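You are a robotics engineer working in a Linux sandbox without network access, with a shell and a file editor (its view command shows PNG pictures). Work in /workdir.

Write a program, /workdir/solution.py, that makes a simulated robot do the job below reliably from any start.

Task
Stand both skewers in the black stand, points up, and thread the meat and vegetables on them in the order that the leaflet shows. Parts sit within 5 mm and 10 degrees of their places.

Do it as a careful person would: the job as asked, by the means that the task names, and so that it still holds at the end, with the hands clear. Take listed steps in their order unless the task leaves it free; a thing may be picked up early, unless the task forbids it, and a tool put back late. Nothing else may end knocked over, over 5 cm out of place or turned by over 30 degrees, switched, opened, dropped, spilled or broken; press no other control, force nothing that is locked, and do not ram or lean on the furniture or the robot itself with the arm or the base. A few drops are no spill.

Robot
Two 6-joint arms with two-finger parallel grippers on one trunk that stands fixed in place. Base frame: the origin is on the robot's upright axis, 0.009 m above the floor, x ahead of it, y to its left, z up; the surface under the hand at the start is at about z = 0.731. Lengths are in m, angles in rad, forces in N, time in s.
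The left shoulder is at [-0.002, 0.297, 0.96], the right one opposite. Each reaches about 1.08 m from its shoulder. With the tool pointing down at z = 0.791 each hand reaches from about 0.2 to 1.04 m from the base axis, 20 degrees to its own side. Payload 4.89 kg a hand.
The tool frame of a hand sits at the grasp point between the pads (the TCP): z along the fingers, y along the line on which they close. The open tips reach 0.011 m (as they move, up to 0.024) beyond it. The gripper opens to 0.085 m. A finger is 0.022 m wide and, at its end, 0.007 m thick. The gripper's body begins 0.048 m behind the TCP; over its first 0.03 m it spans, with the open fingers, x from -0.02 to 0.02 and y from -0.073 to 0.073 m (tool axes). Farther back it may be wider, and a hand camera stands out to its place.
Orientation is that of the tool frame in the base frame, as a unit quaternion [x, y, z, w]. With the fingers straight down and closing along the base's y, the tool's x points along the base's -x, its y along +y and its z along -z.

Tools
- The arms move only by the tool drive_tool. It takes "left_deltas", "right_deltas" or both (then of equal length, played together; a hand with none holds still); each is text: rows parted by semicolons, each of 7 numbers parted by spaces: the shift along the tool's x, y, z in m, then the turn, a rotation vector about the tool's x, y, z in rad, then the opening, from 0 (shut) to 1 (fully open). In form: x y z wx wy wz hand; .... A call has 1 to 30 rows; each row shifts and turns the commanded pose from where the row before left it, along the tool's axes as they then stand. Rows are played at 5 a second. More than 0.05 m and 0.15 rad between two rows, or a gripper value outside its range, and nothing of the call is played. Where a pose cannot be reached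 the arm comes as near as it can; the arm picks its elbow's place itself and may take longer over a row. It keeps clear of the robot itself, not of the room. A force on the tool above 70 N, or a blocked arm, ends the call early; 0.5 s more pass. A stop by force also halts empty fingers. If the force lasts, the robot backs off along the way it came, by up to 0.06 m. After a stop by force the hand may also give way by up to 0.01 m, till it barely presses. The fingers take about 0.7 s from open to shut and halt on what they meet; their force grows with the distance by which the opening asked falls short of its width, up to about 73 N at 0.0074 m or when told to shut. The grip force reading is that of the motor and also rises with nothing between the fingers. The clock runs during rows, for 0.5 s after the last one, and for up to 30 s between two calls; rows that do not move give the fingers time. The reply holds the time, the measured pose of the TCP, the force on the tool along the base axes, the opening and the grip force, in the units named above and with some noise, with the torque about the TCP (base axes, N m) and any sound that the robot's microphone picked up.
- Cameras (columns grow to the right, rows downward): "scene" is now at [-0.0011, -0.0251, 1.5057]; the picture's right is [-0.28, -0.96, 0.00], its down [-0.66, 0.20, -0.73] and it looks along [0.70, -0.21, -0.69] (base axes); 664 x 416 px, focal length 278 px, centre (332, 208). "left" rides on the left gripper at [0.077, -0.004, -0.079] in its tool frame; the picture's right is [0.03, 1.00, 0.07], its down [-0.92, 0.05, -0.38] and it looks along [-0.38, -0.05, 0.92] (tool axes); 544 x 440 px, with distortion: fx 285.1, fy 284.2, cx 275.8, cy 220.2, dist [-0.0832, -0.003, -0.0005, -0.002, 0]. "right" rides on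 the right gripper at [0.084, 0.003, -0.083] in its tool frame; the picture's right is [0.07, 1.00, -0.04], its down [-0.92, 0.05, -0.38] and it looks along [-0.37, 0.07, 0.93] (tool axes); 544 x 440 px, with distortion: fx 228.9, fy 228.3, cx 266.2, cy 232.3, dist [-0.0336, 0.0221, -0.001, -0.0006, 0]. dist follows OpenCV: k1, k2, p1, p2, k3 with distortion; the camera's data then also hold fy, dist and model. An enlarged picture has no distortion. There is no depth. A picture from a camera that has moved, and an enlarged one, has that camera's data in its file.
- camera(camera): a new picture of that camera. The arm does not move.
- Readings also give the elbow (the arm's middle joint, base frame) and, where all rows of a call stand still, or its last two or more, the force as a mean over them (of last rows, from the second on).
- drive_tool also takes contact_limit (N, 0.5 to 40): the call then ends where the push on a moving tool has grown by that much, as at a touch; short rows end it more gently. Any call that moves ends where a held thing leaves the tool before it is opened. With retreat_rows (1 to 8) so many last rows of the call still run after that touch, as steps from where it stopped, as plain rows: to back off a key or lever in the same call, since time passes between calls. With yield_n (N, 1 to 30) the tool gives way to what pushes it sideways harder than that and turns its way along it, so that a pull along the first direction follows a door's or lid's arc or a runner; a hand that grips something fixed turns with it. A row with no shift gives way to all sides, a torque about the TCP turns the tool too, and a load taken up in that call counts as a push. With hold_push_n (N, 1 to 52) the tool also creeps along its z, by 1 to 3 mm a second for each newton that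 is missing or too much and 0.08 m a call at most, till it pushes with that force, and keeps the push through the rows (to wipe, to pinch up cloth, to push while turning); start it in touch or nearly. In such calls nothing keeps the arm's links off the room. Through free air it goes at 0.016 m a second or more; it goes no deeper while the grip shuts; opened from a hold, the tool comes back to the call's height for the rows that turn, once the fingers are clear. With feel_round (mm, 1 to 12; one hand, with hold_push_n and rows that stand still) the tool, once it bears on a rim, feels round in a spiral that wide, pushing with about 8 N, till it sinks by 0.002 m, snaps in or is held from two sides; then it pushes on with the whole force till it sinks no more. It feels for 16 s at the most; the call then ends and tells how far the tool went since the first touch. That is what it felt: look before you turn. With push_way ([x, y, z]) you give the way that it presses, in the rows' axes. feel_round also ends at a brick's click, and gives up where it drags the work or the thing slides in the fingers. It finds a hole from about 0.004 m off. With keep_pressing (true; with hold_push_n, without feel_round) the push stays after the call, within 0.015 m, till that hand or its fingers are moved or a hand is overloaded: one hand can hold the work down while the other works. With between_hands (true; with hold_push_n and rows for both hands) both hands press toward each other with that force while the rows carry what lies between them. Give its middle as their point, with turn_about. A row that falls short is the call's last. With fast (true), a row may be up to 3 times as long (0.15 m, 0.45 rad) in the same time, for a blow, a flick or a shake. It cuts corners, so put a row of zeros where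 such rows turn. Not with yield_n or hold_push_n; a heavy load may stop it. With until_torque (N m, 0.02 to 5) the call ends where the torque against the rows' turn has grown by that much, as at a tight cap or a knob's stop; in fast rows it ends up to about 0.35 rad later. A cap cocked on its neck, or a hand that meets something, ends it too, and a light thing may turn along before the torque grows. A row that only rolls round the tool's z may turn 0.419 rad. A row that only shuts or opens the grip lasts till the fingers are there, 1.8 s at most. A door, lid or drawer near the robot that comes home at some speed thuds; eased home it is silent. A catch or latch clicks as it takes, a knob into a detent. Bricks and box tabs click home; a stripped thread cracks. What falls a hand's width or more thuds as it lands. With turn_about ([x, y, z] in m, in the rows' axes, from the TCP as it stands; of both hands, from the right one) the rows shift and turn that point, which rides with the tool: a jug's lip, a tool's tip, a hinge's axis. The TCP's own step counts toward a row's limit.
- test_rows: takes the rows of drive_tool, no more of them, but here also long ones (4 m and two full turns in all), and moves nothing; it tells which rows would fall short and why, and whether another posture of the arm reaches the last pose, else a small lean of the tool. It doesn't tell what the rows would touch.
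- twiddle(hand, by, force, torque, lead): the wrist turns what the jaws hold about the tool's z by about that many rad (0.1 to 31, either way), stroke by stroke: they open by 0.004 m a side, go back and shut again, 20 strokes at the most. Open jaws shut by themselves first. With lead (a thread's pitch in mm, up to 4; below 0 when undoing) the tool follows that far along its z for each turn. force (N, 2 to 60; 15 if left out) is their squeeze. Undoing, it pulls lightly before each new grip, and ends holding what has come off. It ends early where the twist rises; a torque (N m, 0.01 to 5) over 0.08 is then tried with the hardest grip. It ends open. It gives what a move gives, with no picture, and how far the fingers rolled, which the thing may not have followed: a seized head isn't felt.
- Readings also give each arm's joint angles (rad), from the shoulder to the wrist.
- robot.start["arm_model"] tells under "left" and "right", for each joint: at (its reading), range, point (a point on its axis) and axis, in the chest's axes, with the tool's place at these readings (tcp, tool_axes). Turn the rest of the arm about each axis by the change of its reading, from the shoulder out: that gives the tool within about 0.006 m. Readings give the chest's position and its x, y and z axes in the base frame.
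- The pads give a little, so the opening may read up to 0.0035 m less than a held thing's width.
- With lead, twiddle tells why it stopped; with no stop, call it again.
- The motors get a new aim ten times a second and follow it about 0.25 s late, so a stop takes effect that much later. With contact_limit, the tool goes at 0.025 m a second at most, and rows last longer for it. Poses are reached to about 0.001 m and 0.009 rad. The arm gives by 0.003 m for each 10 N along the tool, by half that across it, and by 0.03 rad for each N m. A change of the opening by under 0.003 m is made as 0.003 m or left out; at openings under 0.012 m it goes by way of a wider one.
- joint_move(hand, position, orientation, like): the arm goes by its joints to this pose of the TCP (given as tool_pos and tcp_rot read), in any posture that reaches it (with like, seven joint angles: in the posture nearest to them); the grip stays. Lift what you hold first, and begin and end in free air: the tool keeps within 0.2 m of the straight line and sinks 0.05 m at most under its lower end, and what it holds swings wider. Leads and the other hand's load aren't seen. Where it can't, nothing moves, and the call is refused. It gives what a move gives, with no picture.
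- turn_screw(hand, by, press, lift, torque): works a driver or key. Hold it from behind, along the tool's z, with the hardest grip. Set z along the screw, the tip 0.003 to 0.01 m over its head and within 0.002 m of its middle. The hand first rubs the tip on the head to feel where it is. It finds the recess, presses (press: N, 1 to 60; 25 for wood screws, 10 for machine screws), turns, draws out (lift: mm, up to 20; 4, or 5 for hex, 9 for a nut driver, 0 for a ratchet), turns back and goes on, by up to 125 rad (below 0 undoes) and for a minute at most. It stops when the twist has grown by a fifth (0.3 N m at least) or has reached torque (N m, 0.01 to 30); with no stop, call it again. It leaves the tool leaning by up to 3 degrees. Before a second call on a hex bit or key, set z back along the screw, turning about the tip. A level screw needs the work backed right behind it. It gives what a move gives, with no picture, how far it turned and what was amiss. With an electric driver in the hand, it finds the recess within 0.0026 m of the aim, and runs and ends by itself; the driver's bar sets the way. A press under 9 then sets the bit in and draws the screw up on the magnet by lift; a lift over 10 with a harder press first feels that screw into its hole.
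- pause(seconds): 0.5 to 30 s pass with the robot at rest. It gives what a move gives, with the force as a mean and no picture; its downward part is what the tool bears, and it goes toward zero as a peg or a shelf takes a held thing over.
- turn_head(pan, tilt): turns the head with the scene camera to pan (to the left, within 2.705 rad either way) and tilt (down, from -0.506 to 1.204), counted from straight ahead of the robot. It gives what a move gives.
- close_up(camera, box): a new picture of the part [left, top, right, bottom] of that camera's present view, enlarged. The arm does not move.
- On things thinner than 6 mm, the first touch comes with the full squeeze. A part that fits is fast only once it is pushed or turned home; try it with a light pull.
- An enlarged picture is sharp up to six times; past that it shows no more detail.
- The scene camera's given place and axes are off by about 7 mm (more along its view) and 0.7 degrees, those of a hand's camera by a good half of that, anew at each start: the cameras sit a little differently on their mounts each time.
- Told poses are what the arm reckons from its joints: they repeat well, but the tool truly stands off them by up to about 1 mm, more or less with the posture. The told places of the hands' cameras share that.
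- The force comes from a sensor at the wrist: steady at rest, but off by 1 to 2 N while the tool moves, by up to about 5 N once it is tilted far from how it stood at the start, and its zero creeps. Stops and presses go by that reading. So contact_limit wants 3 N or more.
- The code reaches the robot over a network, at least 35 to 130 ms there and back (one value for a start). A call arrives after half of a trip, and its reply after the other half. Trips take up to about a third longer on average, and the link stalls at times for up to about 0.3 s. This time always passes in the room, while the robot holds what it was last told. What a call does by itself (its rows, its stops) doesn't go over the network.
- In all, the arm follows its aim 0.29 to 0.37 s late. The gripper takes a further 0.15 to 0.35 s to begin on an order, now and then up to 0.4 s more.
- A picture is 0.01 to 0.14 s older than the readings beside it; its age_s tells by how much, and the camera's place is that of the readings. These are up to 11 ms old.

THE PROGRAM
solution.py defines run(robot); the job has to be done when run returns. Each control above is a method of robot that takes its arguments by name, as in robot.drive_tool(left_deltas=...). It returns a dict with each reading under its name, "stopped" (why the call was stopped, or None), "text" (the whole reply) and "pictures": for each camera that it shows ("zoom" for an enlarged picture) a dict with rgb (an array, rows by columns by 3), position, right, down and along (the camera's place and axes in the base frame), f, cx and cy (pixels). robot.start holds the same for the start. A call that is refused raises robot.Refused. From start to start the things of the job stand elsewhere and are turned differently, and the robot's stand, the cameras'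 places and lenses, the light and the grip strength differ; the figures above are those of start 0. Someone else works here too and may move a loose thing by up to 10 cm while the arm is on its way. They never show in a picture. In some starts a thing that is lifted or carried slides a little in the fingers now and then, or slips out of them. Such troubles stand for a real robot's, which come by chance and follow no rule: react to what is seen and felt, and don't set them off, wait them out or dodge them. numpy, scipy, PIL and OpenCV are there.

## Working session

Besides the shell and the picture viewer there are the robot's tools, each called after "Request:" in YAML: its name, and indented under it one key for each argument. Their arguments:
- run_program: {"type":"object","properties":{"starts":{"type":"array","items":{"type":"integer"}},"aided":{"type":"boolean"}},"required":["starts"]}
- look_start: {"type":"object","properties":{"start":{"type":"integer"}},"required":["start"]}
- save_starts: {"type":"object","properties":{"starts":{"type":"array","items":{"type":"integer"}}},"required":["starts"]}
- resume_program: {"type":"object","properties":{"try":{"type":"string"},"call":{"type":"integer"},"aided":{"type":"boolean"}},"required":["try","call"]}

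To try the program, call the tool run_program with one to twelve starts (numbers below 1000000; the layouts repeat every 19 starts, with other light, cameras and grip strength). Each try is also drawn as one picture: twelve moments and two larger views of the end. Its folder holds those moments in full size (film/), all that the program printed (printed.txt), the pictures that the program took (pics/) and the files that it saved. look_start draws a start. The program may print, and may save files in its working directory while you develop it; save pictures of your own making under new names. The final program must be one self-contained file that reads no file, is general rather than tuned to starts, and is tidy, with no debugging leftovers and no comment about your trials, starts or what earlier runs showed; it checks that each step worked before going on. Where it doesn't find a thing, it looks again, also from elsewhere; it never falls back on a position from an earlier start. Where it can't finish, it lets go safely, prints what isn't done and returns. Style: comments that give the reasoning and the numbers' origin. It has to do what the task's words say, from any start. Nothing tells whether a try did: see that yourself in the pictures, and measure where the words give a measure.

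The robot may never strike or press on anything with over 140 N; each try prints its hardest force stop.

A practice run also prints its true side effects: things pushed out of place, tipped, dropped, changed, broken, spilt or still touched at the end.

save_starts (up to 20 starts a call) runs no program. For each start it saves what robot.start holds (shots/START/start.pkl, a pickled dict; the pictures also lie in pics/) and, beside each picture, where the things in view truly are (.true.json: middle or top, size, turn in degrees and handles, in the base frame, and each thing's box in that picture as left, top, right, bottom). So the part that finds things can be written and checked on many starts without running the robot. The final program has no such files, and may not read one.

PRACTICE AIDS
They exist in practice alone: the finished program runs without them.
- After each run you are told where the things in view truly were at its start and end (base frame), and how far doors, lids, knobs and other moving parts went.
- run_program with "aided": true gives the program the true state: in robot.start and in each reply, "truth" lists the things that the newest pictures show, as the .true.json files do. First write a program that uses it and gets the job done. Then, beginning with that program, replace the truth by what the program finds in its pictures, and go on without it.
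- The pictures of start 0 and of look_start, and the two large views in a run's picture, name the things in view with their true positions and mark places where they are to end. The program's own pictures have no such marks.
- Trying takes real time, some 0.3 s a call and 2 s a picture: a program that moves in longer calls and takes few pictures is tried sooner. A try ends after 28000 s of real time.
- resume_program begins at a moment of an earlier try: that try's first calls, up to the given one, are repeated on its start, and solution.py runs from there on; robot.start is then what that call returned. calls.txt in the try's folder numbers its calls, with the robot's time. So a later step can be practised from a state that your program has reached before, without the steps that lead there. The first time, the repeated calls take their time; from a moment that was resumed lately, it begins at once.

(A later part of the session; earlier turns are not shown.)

```bash
cd /workdir/dev/parts; cat 10_geometry.py 15_things.py 20_robot.py
```

```text
import collections
import contextlib
import functools
import itertools
from dataclasses import dataclass, field

import cv2
import numpy as np
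from scipy.spatial.transform import Rotation

MM = 0.001
DEG = np.pi / 180
AHEAD, LEFT, UP = np.eye(3)


# ---------------------------------------------------------------- geometry

def unit(v):
    return v / (np.linalg.norm(v, axis=-1, keepdims=True) + 1e-12)


def rot(vector):
    return Rotation.from_rotvec(vector).as_matrix()


def bearing(v):
    return np.arctan2(v[1], v[0])


def level(angle):
    """The level unit vector with this bearing."""
    return np.array([np.cos(angle), np.sin(angle), 0.0])


def angle_between(a, b):
    return np.arccos(np.clip(unit(a) @ unit(b), -1, 1))


def turn_onto(a, b):
    """The shortest turn that takes direction a to direction b."""
    return rot(unit(np.cross(a, b)) * angle_between(a, b))


def at_height(point, z):
    return np.array([point[0], point[1], z])


def apart(a, b):
    """Distance as seen from above."""
    return np.linalg.norm(np.asarray(a)[..., :2] - np.asarray(b)[..., :2], axis=-1)


@dataclass(eq=False)
class Pose:
    """A place p with axes m (as columns)."""
    p: np.ndarray
    m: np.ndarray = field(default_factory=lambda: np.eye(3))

    def __call__(self, points):
        return np.asarray(points) @ self.m.T + self.p

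    def __matmul__(self, other):
        return Pose(self(other.p), self.m @ other.m)

    def __add__(self, shift):
        return Pose(self.p + shift, self.m)

    @property
    def axis(self):
        return self.m[:, 2]

    def inverse(self):
        return Pose(-self.p @ self.m, self.m.T)


def hand_axes(heading, tilt, roll=np.pi):
    """Fingers tilted from straight down toward a heading; roll pi puts the camera on top."""
    return rot(UP * heading) @ rot(-LEFT * tilt) @ np.diag([-1.0, 1, -1]) @ rot(UP * roll)


def pose_with(axes, tool_point, place):
    """The tool pose with these axes that has its tool_point at this place."""
    return Pose(place - axes @ tool_point, axes)


class Setback(Exception):
    """A step did not work; looking again and repeating it may."""
# ---------------------------------------------------------------- the things of the job

def lump(width, height, rounding, squareness=2.0):
    """Points on a solid about z (sizes in mm) with rounded rims; squareness 2 makes it round."""
    turn, rim = np.linspace(0, 2 * np.pi, 40, endpoint=False), np.linspace(0, np.pi / 2, 7)
    ring = np.column_stack([np.cos(turn), np.sin(turn), 0 * turn])
    ring /= np.linalg.norm(ring, squareness, axis=1, keepdims=True)
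    return MM * np.vstack([ring * (width / 2 - rounding * (1 - np.cos(a)))
                           + side * UP * (height / 2 - rounding * (1 - np.sin(a))) for a in rim for side in (-1, 1)])


# Weights for red, green and blue. Those of a hue sum to zero, so grey in any light gives zero.
REDNESS = np.array([1, -0.5, -0.5])
GREENNESS = np.array([-0.5, 1, -0.5])
YELLOWNESS = np.array([0.8, 0.2, -1])
DARKNESS = -np.ones(3) / 3


@dataclass(eq=False)
class Kind:
    """A kind of food. Each piece is alike above and below, with a 7 mm bore along its z."""
    name: str
    shape: np.ndarray
    girth: float          # the opening at which the pads first feel it, across its flats
    tint: np.ndarray      # scaled so that the skin stands out from the table by about 1
    hue: tuple            # range of the skin's hue in degrees, red being 0
    saturation: tuple     # range of its chroma over the sum of red, green and blue
    square: bool = False

    @property
    def height(self):
        return np.ptp(self.shape[:, 2])

    @property
    def radius(self):
        return apart(self.shape, UP).max()


ONION = Kind("onion", lump(37.8, 16, 2), 38.3 * MM, REDNESS / 0.17, (-46, -3), (0.03, 0.22))
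LAMB = Kind("lamb", lump(32.4, 28, 5, 4.1), 32.5 * MM, REDNESS / 0.3, (-14, 15), (0.17, 0.33), square=True)
PEPPER = Kind("pepper", lump(31.3, 20, 2.7, 2.6), 31.5 * MM, GREENNESS / 0.2, (68, 120), (0.1, 0.35), square=True)
TOMATO = Kind("tomato", lump(39.8, 32, 14.5), 36.2 * MM, REDNESS / 0.6, (-16, 24), (0.37, 1))
AUBERGINE = Kind("aubergine", lump(45.3, 26, 1.7), 45.5 * MM, DARKNESS / 0.7 + YELLOWNESS / 0.3, (-180, 180), (0, 0.13))
KOFTE = Kind("kofte", lump(41.5, 24, 9), 39.8 * MM, REDNESS / 0.3, (1, 26), (0.12, 0.27))
KINDS = (ONION, LAMB, PEPPER, TOMATO, AUBERGINE, KOFTE)

# The leaflet's order from the guard up: the lamb shish on the left, the aubergine kebab on the right.
RECIPES = ((ONION, LAMB, PEPPER, LAMB, TOMATO), (AUBERGINE, KOFTE, AUBERGINE, KOFTE, TOMATO))


class Plate:
    """A flat thing with rounded corners (sizes in mm), its long side along y, its origin on the table."""

    def __init__(self, length, width, corner, low, high, tint):
        self.corner, self.top, self.tint = corner * MM, high * MM, tint
        self.core = MM * np.array([width / 2 - corner, length / 2 - corner])
        arc = np.array([self.corner * level(angle) + [*self.core, 0] for angle in np.linspace(0, np.pi / 2, 10)])
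        self.shape = np.vstack([arc * [x, y, 0] + UP * z * MM for x in (-1, 1) for y in (-1, 1) for z in (low, high)])


STAND = Plate(220, 110, 41, 3, 14, DARKNESS / 0.6)
REST = Plate(175, 100, 1, 0, 6, YELLOWNESS / 0.4)
LARGE_BOARD = Plate(268.5, 178.5, 1, 9, 10, -DARKNESS / 0.4)
SMALL_BOARD = Plate(198.5, 178.5, 1, 9, 10, -DARKNESS / 0.4)

# A skewer's z runs toward its point, from the shoulder on which it seats. Parts: from, to, radius.
TANG, HANDLE, GUARD, SHAFT = MM * np.array([[-26, 0, 4], [0, 32, 7.5], [32, 35, 16.5], [35, 198, 2.25]])
SKEWER_ON_REST = 27 * MM
SIDES = (0, 1)  # left and right
SOCKETS = MM * np.array([[0, 55, 36], [0, -55, 36]])  # their mouths in the stand's frame

WITHIN_REACH = ((0.5, 1.12), (-1.0, 0.6))  # x and y of the table that a tilted hand can work on
# ---------------------------------------------------------------- cameras and arms

def camera_pose(picture):
    axes = np.column_stack([picture["right"], picture["down"], picture["along"]])
    return Pose(np.array(picture["position"], float), axes)


class View:
    """An enlarged picture. These have no distortion, so a pinhole model is exact."""

    def __init__(self, camera, picture):
        self.camera = camera
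        self.rgb = np.ascontiguousarray(picture["rgb"], np.uint8)
        self.told = camera_pose(picture)
        self.f = picture["f"]
        # The camera's data count from the picture's corner, arrays from a pixel's middle.
        self.centre = np.array([picture["cx"], picture["cy"]]) - 0.5

    @property
    def pose(self):
        return self.told @ self.camera.error

    def pixels(self, points):
        local = self.pose.inverse()(points)
        return local[..., :2] / np.maximum(local[..., 2:], 0.01) * self.f + self.centre

    def rays(self, pixels):
        xy = (np.asarray(pixels, float) - self.centre) / self.f
        return unit(np.concatenate([xy, np.ones_like(xy[..., :1])], -1)) @ self.pose.m.T

    def on_level(self, pixels, z):
        eye, rays = self.pose.p, self.rays(pixels)
        return eye + rays * (z - eye[2]) / rays[..., 2:]

    def scale(self, point):
        """Pixels per metre at this point."""
        return self.f / max(self.pose.inverse()(point)[2], 0.01)

    def shows(self, pixels, margin=0):
        size = np.array(self.rgb.shape[1::-1])
        return ((pixels >= margin) & (pixels < size - 1 - margin)).all(-1)

    def colours(self):
        """The picture divided by its commonest near-grey, so that the table is about (1, 1, 1)."""
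        rgb = cv2.GaussianBlur(self.rgb.astype(np.float32), (0, 0), 0.7)
        some = rgb[::4, ::4].reshape(-1, 3)
        light = some.mean(1)
        grey = (np.ptp(some, axis=1) < 0.36 * light) & (light > 0.55 * np.percentile(light, 75)) & (some.max(1) < 250)
        if grey.sum() < 200:
            return rgb / max(np.median(light), 1)
        return rgb / (np.median(some[grey] / light[grey, None], 0) * np.median(light[grey]))

    def sight(self, tint):
        """This view, and an image that tells how much of a tint each pixel has."""
        return self, self.colours @ np.float32(tint)


class Camera:
    def __init__(self, robot, name, arm=None):
        self.robot, self.name, self.arm = robot, name, arm
        picture = robot.start["pictures"][name]
        self.size = np.array(picture["rgb"].shape[1::-1], float)
        self.f, self.centre = picture["f"], np.array([picture["cx"], picture["cy"]])
        self.mount = self.carrier().inverse() @ camera_pose(picture)
        self.error = Pose(np.zeros(3))

    def carrier(self):
        return self.arm.pose if self.arm else Pose(np.zeros(3))

    def look(self, point, radius):
        """A picture enlarged so far that it just holds a ball of this radius."""
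        local = (self.carrier() @ self.mount @ self.error).inverse()(point)
        depth = max(local[2], 0.01)
        half_rows = self.f * radius * np.linalg.norm(local) / depth ** 2
        half = self.size * np.clip(half_rows / self.size[1], 1 / 12, 1 / 2)  # sharp up to 6 times
        middle = np.clip(local[:2] / depth * self.f + self.centre, half, self.size - half)
        box = [float(v) for v in (*(middle - half), *(middle + half))]
        view = View(self, self.robot.close_up(camera=self.name, box=box)["pictures"]["zoom"])
        if not self.arm:
            self.mount = view.told  # the head may have turned
        return view


class Arm:
    # Link lengths, from the joint axes in robot.start["arm_model"].
    SIDESTEP, UPPER, FORE, CRANK, HAND = 0.134, 0.425, 0.392, 0.100, 0.242
    FULLY_OPEN = 0.085
    TOUCH = 0.4  # N; the least grip force that stands out from the reading's noise

    def __init__(self, robot, name):
        self.robot, self.name = robot, name
        self.side = 1 if name == "left" else -1
        self.model = robot.start["arm_model"][name]
        self.base = np.add(robot.start["chest position"], self.model["point"][0])
        self.ranges = np.array(self.model["range"])
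        self.read(robot.start)
        self.aim, self.opening = self.pose, self.width
        self.strength = None  # the grip force of the shut jaws, once it is measured
        self.camera = Camera(robot, name, self)

    def read(self, reply):
        def get(key):
            return np.array(reply[f"{self.name}_{key}"], float)
        self.pose = Pose(get("tool_pos"), Rotation.from_quat(get("tcp_rot")).as_matrix())
        self.force, self.angles = get("contact_force"), get("joint angles")
        self.width, self.squeeze = float(get("gripper_width")), float(get("grip_force"))

    def inward(self, pose):
        """The level way back along the arm's plane. Going that way leaves the wrist's roll as it is."""
        wrist = pose.p - self.HAND * pose.axis
        sidestep = np.arcsin(min(self.SIDESTEP / apart(wrist, self.base), 1))
        return -level(bearing(wrist - self.base) + self.side * sidestep)

    def posture(self, pose):
        """Joint angles (elbow up, wrist unflipped) and the wrist's links; None if out of reach."""
        z, out = pose.axis, -self.inward(pose)
        wrist = pose.p - self.HAND * z
        if apart(wrist, self.base) < 0.2:
            return None
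        across = np.cross(UP, out)
        crank = unit(np.cross(z, across))
        bend = wrist - self.CRANK * crank
        far, high = (bend - self.base) @ out, (bend - self.base)[2]
        cosine = (far ** 2 + high ** 2 - self.UPPER ** 2 - self.FORE ** 2) / (2 * self.UPPER * self.FORE)
        if abs(cosine) > 0.97:  # a nearly straight elbow follows rows badly
            return None
        elbow = np.arccos(cosine)
        shoulder = np.arctan2(far, high) - np.arctan2(self.FORE * np.sin(elbow), self.UPPER + self.FORE * cosine)
        roll = np.arctan2(np.cross(crank, pose.m[:, 0]) @ z, -crank @ pose.m[:, 0])
        angles = np.array([-self.side * bearing(out), shoulder, 0.0, elbow,
                           shoulder + elbow + np.arctan2(crank[2], crank @ out),
                           np.arccos(-self.side * z @ across), self.side * roll])
        margin = np.minimum(angles - self.ranges[:, 0], self.ranges[:, 1] - angles)
        if np.delete(margin, 2).min() < 0.03:  # the third reading is a fixed joint
            return None
        forearm_end = self.base + far * out + high * UP
        forearm = np.sin(shoulder + elbow) * out + np.cos(shoulder + elbow) * UP
        return angles, [wrist, bend, forearm_end, forearm_end - 0.2 * forearm]

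    def reaches(self, *poses):
        """Whether all these poses can be had in turn without the wrist unwinding."""
        postures = [self.posture(pose) for pose in poses]
        return all(postures) and np.ptp([angles[6] for angles, _ in postures]) < 2

    def swing(self, pose, splits=3):
        """Go by the joints; both ends have to be in free air."""
        posture = self.posture(pose)
        if not posture:
            raise Setback(f"a place is out of the {self.name} arm's reach")
        try:
            reply = self.robot.joint_move(hand=self.name, position=pose.p.tolist(), like=posture[0].tolist(),
                                          orientation=Rotation.from_matrix(pose.m).as_quat().tolist())
        except self.robot.Refused as refusal:
            log('refused', splits, refusal)  #dbg
            if not splits:
                raise Setback(f"a move was refused: {refusal}") from None
            # A wide turn of the wrist would let the tool sink too far, half of it does not.
            changes = (self.angles + posture[0]) / 2 - self.model["at"]
            turn = functools.reduce(np.matmul, rot(changes[:, None] * self.model["axis"]))
            self.swing(Pose((self.pose.p + pose.p) / 2, turn @ np.transpose(self.model["tool_axes"])), splits - 1)
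            self.swing(pose, splits - 1)
            return
        self.read(reply)
        self.aim = self.pose if reply["stopped"] else pose
        if reply["stopped"]:
            raise Setback(reply["stopped"])

    def drive(self, pose, step=0.04, rest=0, **guards):
        """Go straight in rows of at most this step, then stand for some; tells why it stopped early."""
        shift = pose.p - self.aim.p
        turn = Rotation.from_matrix(self.aim.m.T @ pose.m).as_rotvec()
        count = int(np.ceil(max(np.linalg.norm(shift) / step, np.linalg.norm(turn) / 0.12, 1)))
        grip = np.clip(self.opening / self.FULLY_OPEN, 0, 1)
        rows = [[*(shift / count @ self.aim.m @ rot(turn * i / count)), *(turn / count), grip] for i in range(count)]
        rows += [[0] * 6 + [grip]] * rest
        for first in range(0, len(rows), 30):
            text = ";".join(" ".join(f"{v:.6f}" for v in row) for row in rows[first:first + 30])
            reply = self.robot.drive_tool(**{f"{self.name}_deltas": text}, **guards)
            self.read(reply)
            if reply["stopped"] or "out of reach" in reply["text"]:
                self.aim = self.pose  # after a stop, rows count from where the tool stands
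                return reply["stopped"] or f"a place is out of the {self.name} arm's reach"
        self.aim = pose
        return None

    def move(self, pose, **how):
        """Drive where nothing should be in the way."""
        stopped = self.drive(pose, **how)
        if stopped:
            raise Setback(stopped)

    def jaws(self, opening, rest=4):
        self.opening = opening
        return self.drive(self.aim, rest=rest)  # the gripper may begin 0.75 s late

    def feel(self, limit=TOUCH):
        """The grip force. One reading is off by 0.3 N, so more are taken while their mean is near the limit."""
        readings = [self.squeeze]
        while len(readings) < 8 and np.mean(readings) > 0.15:
            self.read(self.robot.pause(seconds=0.5))
            readings.append(self.squeeze)
            if abs(np.mean(readings) - limit) > 2 * 0.3 / np.sqrt(len(readings)):
                break
        log('  feel', readings)  #dbg
        return np.mean(readings)

    def lower(self, pose, step=2 * MM, force=3.5):
        """Go on till the hand is there or touches (the sensor drifts by 3 N); tells how far short it ended."""
        self.drive(pose, step=step, contact_limit=force)
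        return np.linalg.norm(self.aim.p - pose.p)

    def pinch(self, width, firmness):
        """Close on soft food by feel.

        A millimetre under its width the jaws press with 20 N and crush it. Short of that their force
        grows to about a twentieth of their strength, so half of this is safe; it is some five times
        a piece's weight. The opening shrinks by tenths, and as the jaws take no step under 3 mm,
        each try begins from farther out.
        """
        opening, wanted = width + 1.3 * MM, firmness * (self.TOUCH + self.strength / 36)
        while opening > width - 4 * MM:
            self.jaws(opening, rest=0)
            squeeze = self.feel(wanted)
            log('  pinch', (opening - width) / MM, (self.width - width) / MM, squeeze)  #dbg
            if squeeze >= wanted:
                log('pinched', (opening - width) / MM, (self.width - width) / MM, squeeze)  #dbg
                return
            if squeeze < self.TOUCH:
                opening -= 0.12 * MM
            else:  # a very soft piece never pushes back with the whole force
                opening, wanted = opening - 0.03 * MM, wanted * 0.985
            self.jaws(width + 8 * MM, rest=0)
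        raise Setback("the fingers closed on nothing")
```

```bash
cd /workdir/dev/parts; cat 78_held.py 80_cook.py
```

```text
# ---------------------------------------------------------------- things in the hand

class HeldSkewer:
    """A skewer between the pads; hold is the visit that took it, grip its pose in the tool's frame."""

    def __init__(self, hold, pose):
        self.hold, self.arm, self.grip = hold, hold.arm, hold.arm.pose.inverse() @ pose

    def in_hand(self):
        return abs(self.arm.width - 2 * SHAFT[2]) < 2 * MM


class HeldPiece:
    """A piece between the pads. Slides are measured against a first picture, so that errors of seeing cancel."""

    def __init__(self, hold, kind, pose):
        self.hold, self.arm, self.kind = hold, hold.arm, kind
        self.grip = self.first_grip = upright_grip(self.arm.pose, pose)
        self.grip.p[1] = 0  # the pads have pushed it into the middle
        self.first_sight = self.sight()
        if not self.first_sight or apart(self.grip.inverse()(self.first_sight[0]), UP) > 4 * MM:
            raise Setback(f"the {kind.name} is not well between the fingers")

    def sight(self):
        """Its middle and the way of its bore as they look, in the tool's frame; None if it is not there."""
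        kind, tool = self.kind, self.arm.pose
        held = tool @ self.grip
        view = self.arm.camera.look(held.p, 0.04)
        forward = unit(np.cross(tool.m[:, 1], view.pose.p - held.p))
        pose, fit = best_fit(kind.shape, [held + slide * MM * forward for slide in (0, -4, 4, -8, 8)],
                             [facing_sight(view, kind, held)], (1, 1, 1, 0, 0, kind.square), 4 * MM)
        keep('sight', view=view, tool=tool, grip=self.grip, kind=kind.name, pose=pose, fit=fit)  #dbg
        log('  sight', fit, held.inverse()(pose.p) / MM)  #dbg
        middle = tool.inverse()(pose.p)
        if fit < 0.3 or np.linalg.norm(middle - self.first_grip.p) > 20 * MM:  # empty fingers give 0.15
            return None
        return middle, find_bore(view, kind, pose)[0] @ tool.m

    def in_hand(self):
        return self.arm.feel() > self.arm.TOUCH or bool(self.sight())

    def has_slid(self):
        """Measure the grip anew; tells whether it has changed by more than the measuring errs."""
        sight, old = self.sight(), self.grip
        if not sight:
            raise Setback(f"the {self.kind.name} has slipped from the fingers")
        # Flat pads let it slide only in their plane, and tip only about the line on which they close.
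        shift = (sight[0] - self.first_sight[0]) * [1, 0, 1]
        line = unit((self.arm.camera.mount.p - sight[0]) * [1, 0, 1])
        if abs(shift @ line) < 6 * MM:  # its distance is judged from its size, and no better than this
            shift -= (shift @ line) * line
        tip = np.arcsin(np.cross(self.first_sight[1], sight[1])[1])
        self.grip = Pose(self.first_grip.p + shift, rot(LEFT * tip * (abs(tip) > 12 * DEG)) @ self.first_grip.m)
        log('in hand', old.inverse()(self.grip.p) / MM, tip / DEG, self.arm.squeeze, truth=(self.kind.name, self.arm.pose(self.grip.p)))  #dbg
        return np.linalg.norm(self.grip.p - old.p) > 4.5 * MM or angle_between(self.grip.axis, old.axis) > 12 * DEG
# ---------------------------------------------------------------- doing the job

TRIES = 8  # for each skewer and each piece


class Cook(Lookout):
    def __init__(self, robot):
        super().__init__(robot)
        self.troubles = (Setback, robot.Refused)
        self.last_trouble = None
        self.tried = []  # what has been tried for, and where
        self.slips = collections.Counter()  # how often each kind did not come up with the fingers

    def tries_at(self, what, place):
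        return sum(other is what and apart(place, there) < SAME_PLACE for other, there in self.tried)

    # ---- carrying and letting go

    @staticmethod
    def placing(arm, held, place):
        """The aim that makes a thing, now at the pose held, stand upright at this place."""
        return pose_with(turn_onto(held.axis, UP) @ arm.aim.m, arm.aim.inverse()(held.p), place)

    @staticmethod
    def let_go(way):
        """Open, draw the fingers back from the shaft, and rise to the gate."""
        arm = way.arm
        arm.jaws(way.opening)
        back = -15 * MM * arm.aim.axis
        arm.move(arm.aim + back, step=8 * MM)
        arm.move(Pose(way.gate.p + back, arm.aim.m))

    def set_down(self, way):
        way.arm.swing(way.gate)
        way.arm.move(way.pose + 0.04 * UP, step=0.015)
        way.arm.lower(way.pose)
        self.let_go(way)

    def deliver(self, load, step):
        """Do a step with what the hand holds, several times if need be; failing that, put the thing back."""
        arm = load.arm
        for tries_left in (3, 2, 1, 0):
            try:
                return step()
            except self.troubles as trouble:
                log('! retry', trouble)  #dbg
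                with contextlib.suppress(Setback):
                    self.rise(arm, load.hold.gate.p[2] - self.table.z)
                if not load.in_hand():
                    raise
                if not tries_left:
                    self.set_down(load.hold)
                    raise

    # ---- skewers

    def stand_skewer(self, side):
        """Whether it then stands is left to the next survey."""
        table, skewers = self.table, {}
        for skewer, arm in itertools.product(table.skewers, self.arms):
            hold = hold_on_skewer(table, arm, skewer)
            way = hold and way_into_socket(table, arm, side, hold.pose.inverse() @ skewer)
            if way:
                hold.cost += way.cost + 10 * self.tries_at(arm, skewer.p)
                skewers[hold] = skewer
        hold = cheapest(skewers)
        if not hold:
            raise Setback("no skewer can be taken")
        self.tried.append((hold.arm, skewers[hold].p))
        load = self.take_skewer(hold, skewers[hold])
        self.deliver(load, lambda: self.insert(load, side))

    def take_skewer(self, hold, skewer):
        """Measure a skewer from the side and from above, and pick it up."""
        arm = hold.arm
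        across = unit(np.cross(skewer.axis, UP))
        across *= np.sign(across @ (arm.base - skewer.p))
        arm.swing(hold.gate + 0.22 * across + (TRAVEL - SKEWER_TRAVEL) * UP)
        arm.jaws(hold.opening)
        views = [arm.camera.look(skewer(UP * 0.06), 0.11)]
        arm.swing(hold.gate)
        arm.move(hold.pose + 0.07 * UP, rest=1)
        views.append(arm.camera.look(skewer(UP * 0.04), 0.085))
        keep('take_skewer', views=views, skewer=skewer)  #dbg
        skewer = skewer_in_planes(skewer, [skewer_plane(view, skewer, 0.12) for view in views])
        skewer, contrast = slide_to_handle(views[1], skewer, 15 * MM)
        log('skewer', contrast, skewer.axis, truth=('steel', skewer(UP * 0.086)))  #dbg
        hold = hold_on_skewer(self.table, arm, skewer)
        if contrast < 0.3 or not hold or not arm.reaches(arm.aim, hold.pose):
            raise Setback("the skewer is not where it was")
        arm.move(hold.pose + 25 * MM * UP)
        if arm.lower(hold.pose, 4 * MM) > 4 * MM:
            raise Setback("the fingers met something beside the skewer")
        arm.jaws(0)
        log('shut', arm.width, arm.squeeze, arm.force)  #dbg
        load = HeldSkewer(hold, skewer)
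        if not load.in_hand():
            raise Setback("the fingers did not get the shaft")
        arm.move(arm.aim + 0.04 * UP, step=0.01)
        return load

    def insert(self, load, side):
        table, arm = self.table, load.arm
        self.rise(arm, SKEWER_TRAVEL)
        way = way_into_socket(table, arm, side, load.grip)
        if not way:
            raise Setback("the socket is out of reach")
        arm.swing(way.gate)
        arm.move(way.pose + UP * (18 * MM - TANG[0]), rest=2)
        if not load.in_hand():
            raise Setback("the skewer has slipped from the fingers")
        self.check_stand(arm)
        # The pads keep the shaft in the hand's middle plane; the head sees where it is in that plane.
        # It sees the stand in the same picture, which tells by how much it errs.
        stand, socket = table.plates[STAND], table.socket(side)
        view = self.head.look(stand.p + 0.1 * UP, 0.15)
        seen = fit_outline(STAND.shape, stand, [view.sight(STAND.tint)], SLIDE_AND_SPIN, 8 * MM)[0]
        error = seen(SOCKETS[side]) - socket
        keep('insert', view=view, guess=arm.pose @ load.grip, error=error, stand=stand, side=side, tool=arm.pose)  #dbg
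        eye, normal = skewer_plane(view, arm.pose @ load.grip + error, 0.19)
        held = skewer_in_planes(arm.pose @ load.grip, [(arm.pose.p, arm.pose.m[:, 1]), (eye - error, normal)])
        held = slide_to_handle(view, held, 15 * MM)[0]
        log('held', (held.p - arm.pose(load.grip.p)) / MM, held.axis, truth=('steel', held(UP * 0.086)))  #dbg
        load.grip = arm.pose.inverse() @ held
        if angle_between(held.axis, UP) > 4 * DEG:
            raise Setback("the skewer has turned in the fingers")
        seated = self.placing(arm, held, socket)
        # The socket's chamfer is 2 mm wide, and 10 N make the arm give by about that much.
        for aside in pattern(1.5 * MM, 3.5 * MM):
            arm.move(seated + aside + UP * (10 * MM - TANG[0]), rest=1)
            arm.lower(seated + aside + -10 * MM * UP, force=10)
            log('inserted', (arm.pose.p - seated.p) / MM, arm.force)  #dbg
            if arm.pose.p[2] - seated.p[2] < -TANG[0] / 2:
                return self.let_go(way)
        raise Setback("the skewer did not go into its socket")

    # ---- food

    def thread_next(self, side):
        table = self.table
        kind = RECIPES[side][len(table.stacks[side])]
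        guess = max((piece for piece in table.pieces if piece.kind is kind), default=None,
                    key=lambda piece: piece.score * 0.8 ** self.tries_at(kind, piece.pose.p))
        if not guess:
            raise Setback(f"no {kind.name} is in sight")
        self.tried.append((kind, guess.pose.p))
        piece = self.inspect(guess)
        hold = best_hold(table, self.arms, piece, side)
        if not hold:
            hold, way = detour(table, self.arms, piece, side)
            log('! detour', kind.name, hold.cost, way.pose.p)  #dbg
            self.deliver(self.take_piece(hold, piece), lambda: (self.rise(hold.arm), self.set_down(way)))
            table.forget(piece.pose.p)
            return
        load = self.take_piece(hold, piece)
        try:
            self.deliver(load, lambda: self.thread(load, side))
        except self.troubles:
            # It may have slipped over the point, and so have got there all the same.
            if apart(hold.arm.aim.p, table.socket(side)) > 0.05 or self.shows_on_seat(load, side) < 0.35:
                raise
        else:
            if self.shows_on_seat(load, side) < 0.1:
                raise Setback(f"the {kind.name} is not on the skewer")
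        table.stacks[side].append(kind)
        table.forget(piece.pose.p)

    def inspect(self, guess):
        """Measure a piece from close by, and make sure that no other kind fits it better."""
        kind, place = guess.kind, guess.pose.p
        views = list(self.views_from_above(place, 0.06))
        if not views:
            raise Setback(f"the {kind.name} is out of reach")
        piece = max((measure_piece(views, other, place) for other in KINDS), key=lambda piece: piece.score)
        keep('inspect', views=views, guess=guess, piece=piece)  #dbg
        log('inspect', kind.name, guess.score, piece.kind.name, piece.score, piece.pose.axis, truth=(kind.name, piece.pose.p))  #dbg
        if piece.kind is not kind or piece.score < LIKELY:
            self.tried += [(kind, place)] * 2
            raise Setback(f"no {kind.name} is where one seemed to be")
        return self.table.settled(piece)

    def take_piece(self, hold, piece):
        arm, kind = hold.arm, piece.kind
        self.park(but=arm)
        arm.swing(hold.gate)
        arm.opening = hold.opening
        arm.move(hold.pose + 0.05 * UP, rest=1)
        view = arm.camera.look(piece.pose.p, 0.045)
        pose, fit = fit_outline(kind.shape, piece.pose, [close_sight(view, kind, piece.pose.p)], SLIDE, 6 * MM)
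        keep('last', view=view, piece=piece, pose=pose, fit=fit)  #dbg
        log('last look', arm.name, hold.cost, bearing(hold.pose.axis) / DEG, fit, (pose.p - piece.pose.p) / MM, truth=(kind.name, pose.p))  #dbg
        if fit < 0.35:
            raise Setback(f"the {kind.name} is not where it was")
        hold.pose += pose.p - piece.pose.p
        arm.move(hold.pose + -0.04 * downward(hold.pose.m))
        if arm.lower(hold.pose, 3 * MM) > 3 * MM:
            raise Setback(f"the fingers met something beside the {kind.name}")
        # One slip may be chance; after more, this kind is held a little more firmly.
        arm.pinch(width_between_pads(piece, hold.pose.m), 1 + 0.15 * np.clip(self.slips[kind] - 1, 0, 3))
        load = HeldPiece(hold, kind, pose)
        with contextlib.suppress(Setback):
            arm.move(arm.aim + 0.04 * UP, step=0.01, rest=2)
            if not load.has_slid():
                return load
        self.slips[kind] += 1
        if load.in_hand():
            arm.lower(hold.pose)
        raise Setback(f"the {kind.name} did not come up with the fingers")

    def thread(self, load, side):
        table, arm, kind = self.table, load.arm, load.kind
        self.rise(arm)
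        way = way_onto_skewer(table, load.hold, side, kind, load.grip)
        if not way:
            raise Setback(f"the {kind.name} cannot reach its seat as it is held")
        height = way.pose(load.grip.p)[2]
        to_point = table.point(side)[2] + kind.height / 2 - height
        aside = way.gate + 0.19 * arm.inward(way.gate)  # from here the piece does not hide the stand
        arm.swing(aside)
        arm.move(aside)
        self.check_stand(arm)
        place = at_height(table.socket(side), height)
        arm.swing(way.gate)
        arm.move(pose_with(way.pose.m, load.grip.p, place + UP * (to_point + 20 * MM)), step=0.01, rest=2)
        if load.has_slid():
            raise Setback(f"the {kind.name} has slid in the fingers")
        seated = self.placing(arm, arm.pose @ load.grip, place)
        arm.move(seated + UP * (to_point + 7 * MM), step=0.01, rest=1)
        # The grip is too light for a miss to be felt: the point would push the piece up between the pads.
        if arm.lower(seated + UP * (to_point - 10 * MM)) > 0 or load.has_slid():
            raise Setback(f"the point missed the {kind.name}'s bore")
        arm.lower(seated + UP * (to_point - kind.height))
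        arm.lower(seated + 7 * MM * UP, 5 * MM)
        arm.lower(seated, MM)
        log('seated', (arm.pose.p - seated.p) / MM, arm.force, arm.squeeze)  #dbg
        self.let_go(way)

    def shows_on_seat(self, load, side):
        """How clearly the hand, from above the skewer, sees the piece on its seat."""
        kind = load.kind
        place = self.table.seat(side) + UP * kind.height / 2
        view = load.arm.camera.look(place, 0.05)
        pose, fit = best_fit(kind.shape, [Pose(place, turn) for turn in upright_turns(kind)],
                             [facing_sight(view, kind, Pose(place))], SLIDE_AND_SPIN, 4 * MM)
        keep('after', view=view, kind=kind.name, place=place)  #dbg
        log('on seat', fit, skin_match(view, kind, pose), truth=(kind.name, pose.p))  #dbg
        return fit * skin_match(view, kind, pose)

    # ---- the whole job

    def steps_left(self):
        """For each unfinished skewer its next layer (-1 is to stand it up) and its side, in the leaflet's order."""
        stacks = self.table.stacks
        steps = [(len(stacks[side]) if side in stacks else -1, side) for side in SIDES]
        return sorted((layer, side) for layer, side in steps if layer < len(RECIPES[side]))

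    def attempt(self, step, *arguments):
        """Tells whether the step went well. If not, the fingers let go of whatever they still touch."""
        try:
            step(*arguments)
            return True
        except self.troubles as trouble:
            log('! SETBACK', step.__name__, arguments, trouble)  #dbg
            self.last_trouble = trouble
            for arm in self.arms:
                arm.jaws(min(max(arm.opening, arm.width + 8 * MM), arm.FULLY_OPEN))
            return False

    def work(self):
        if not any(self.attempt(self.get_ready) for _ in range(3)):
            return
        tries = collections.Counter()

        def next_step():
            return next((step for step in self.steps_left() if tries[step] < TRIES), None)

        while next_step() and any(self.attempt(self.survey, again or tries[next_step()] > 1) for again in range(3)):
            step = next_step()
            if step:
                tries[step] += 1
                self.attempt(self.stand_skewer if step[0] < 0 else self.thread_next, step[1])


def run(robot):
    cook = Cook(robot)
    cook.work()
    for layer, side in cook.steps_left():
        lacking = ", ".join(kind.name for kind in RECIPES[side][max(layer, 0):])
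        print(f"Not done: the {('left', 'right')[side]} skewer {'is not in the stand and ' * (layer < 0)}lacks {lacking}.")
    if cook.steps_left():
        print(f"The last trouble: {cook.last_trouble}.")
    cook.attempt(cook.park)
```

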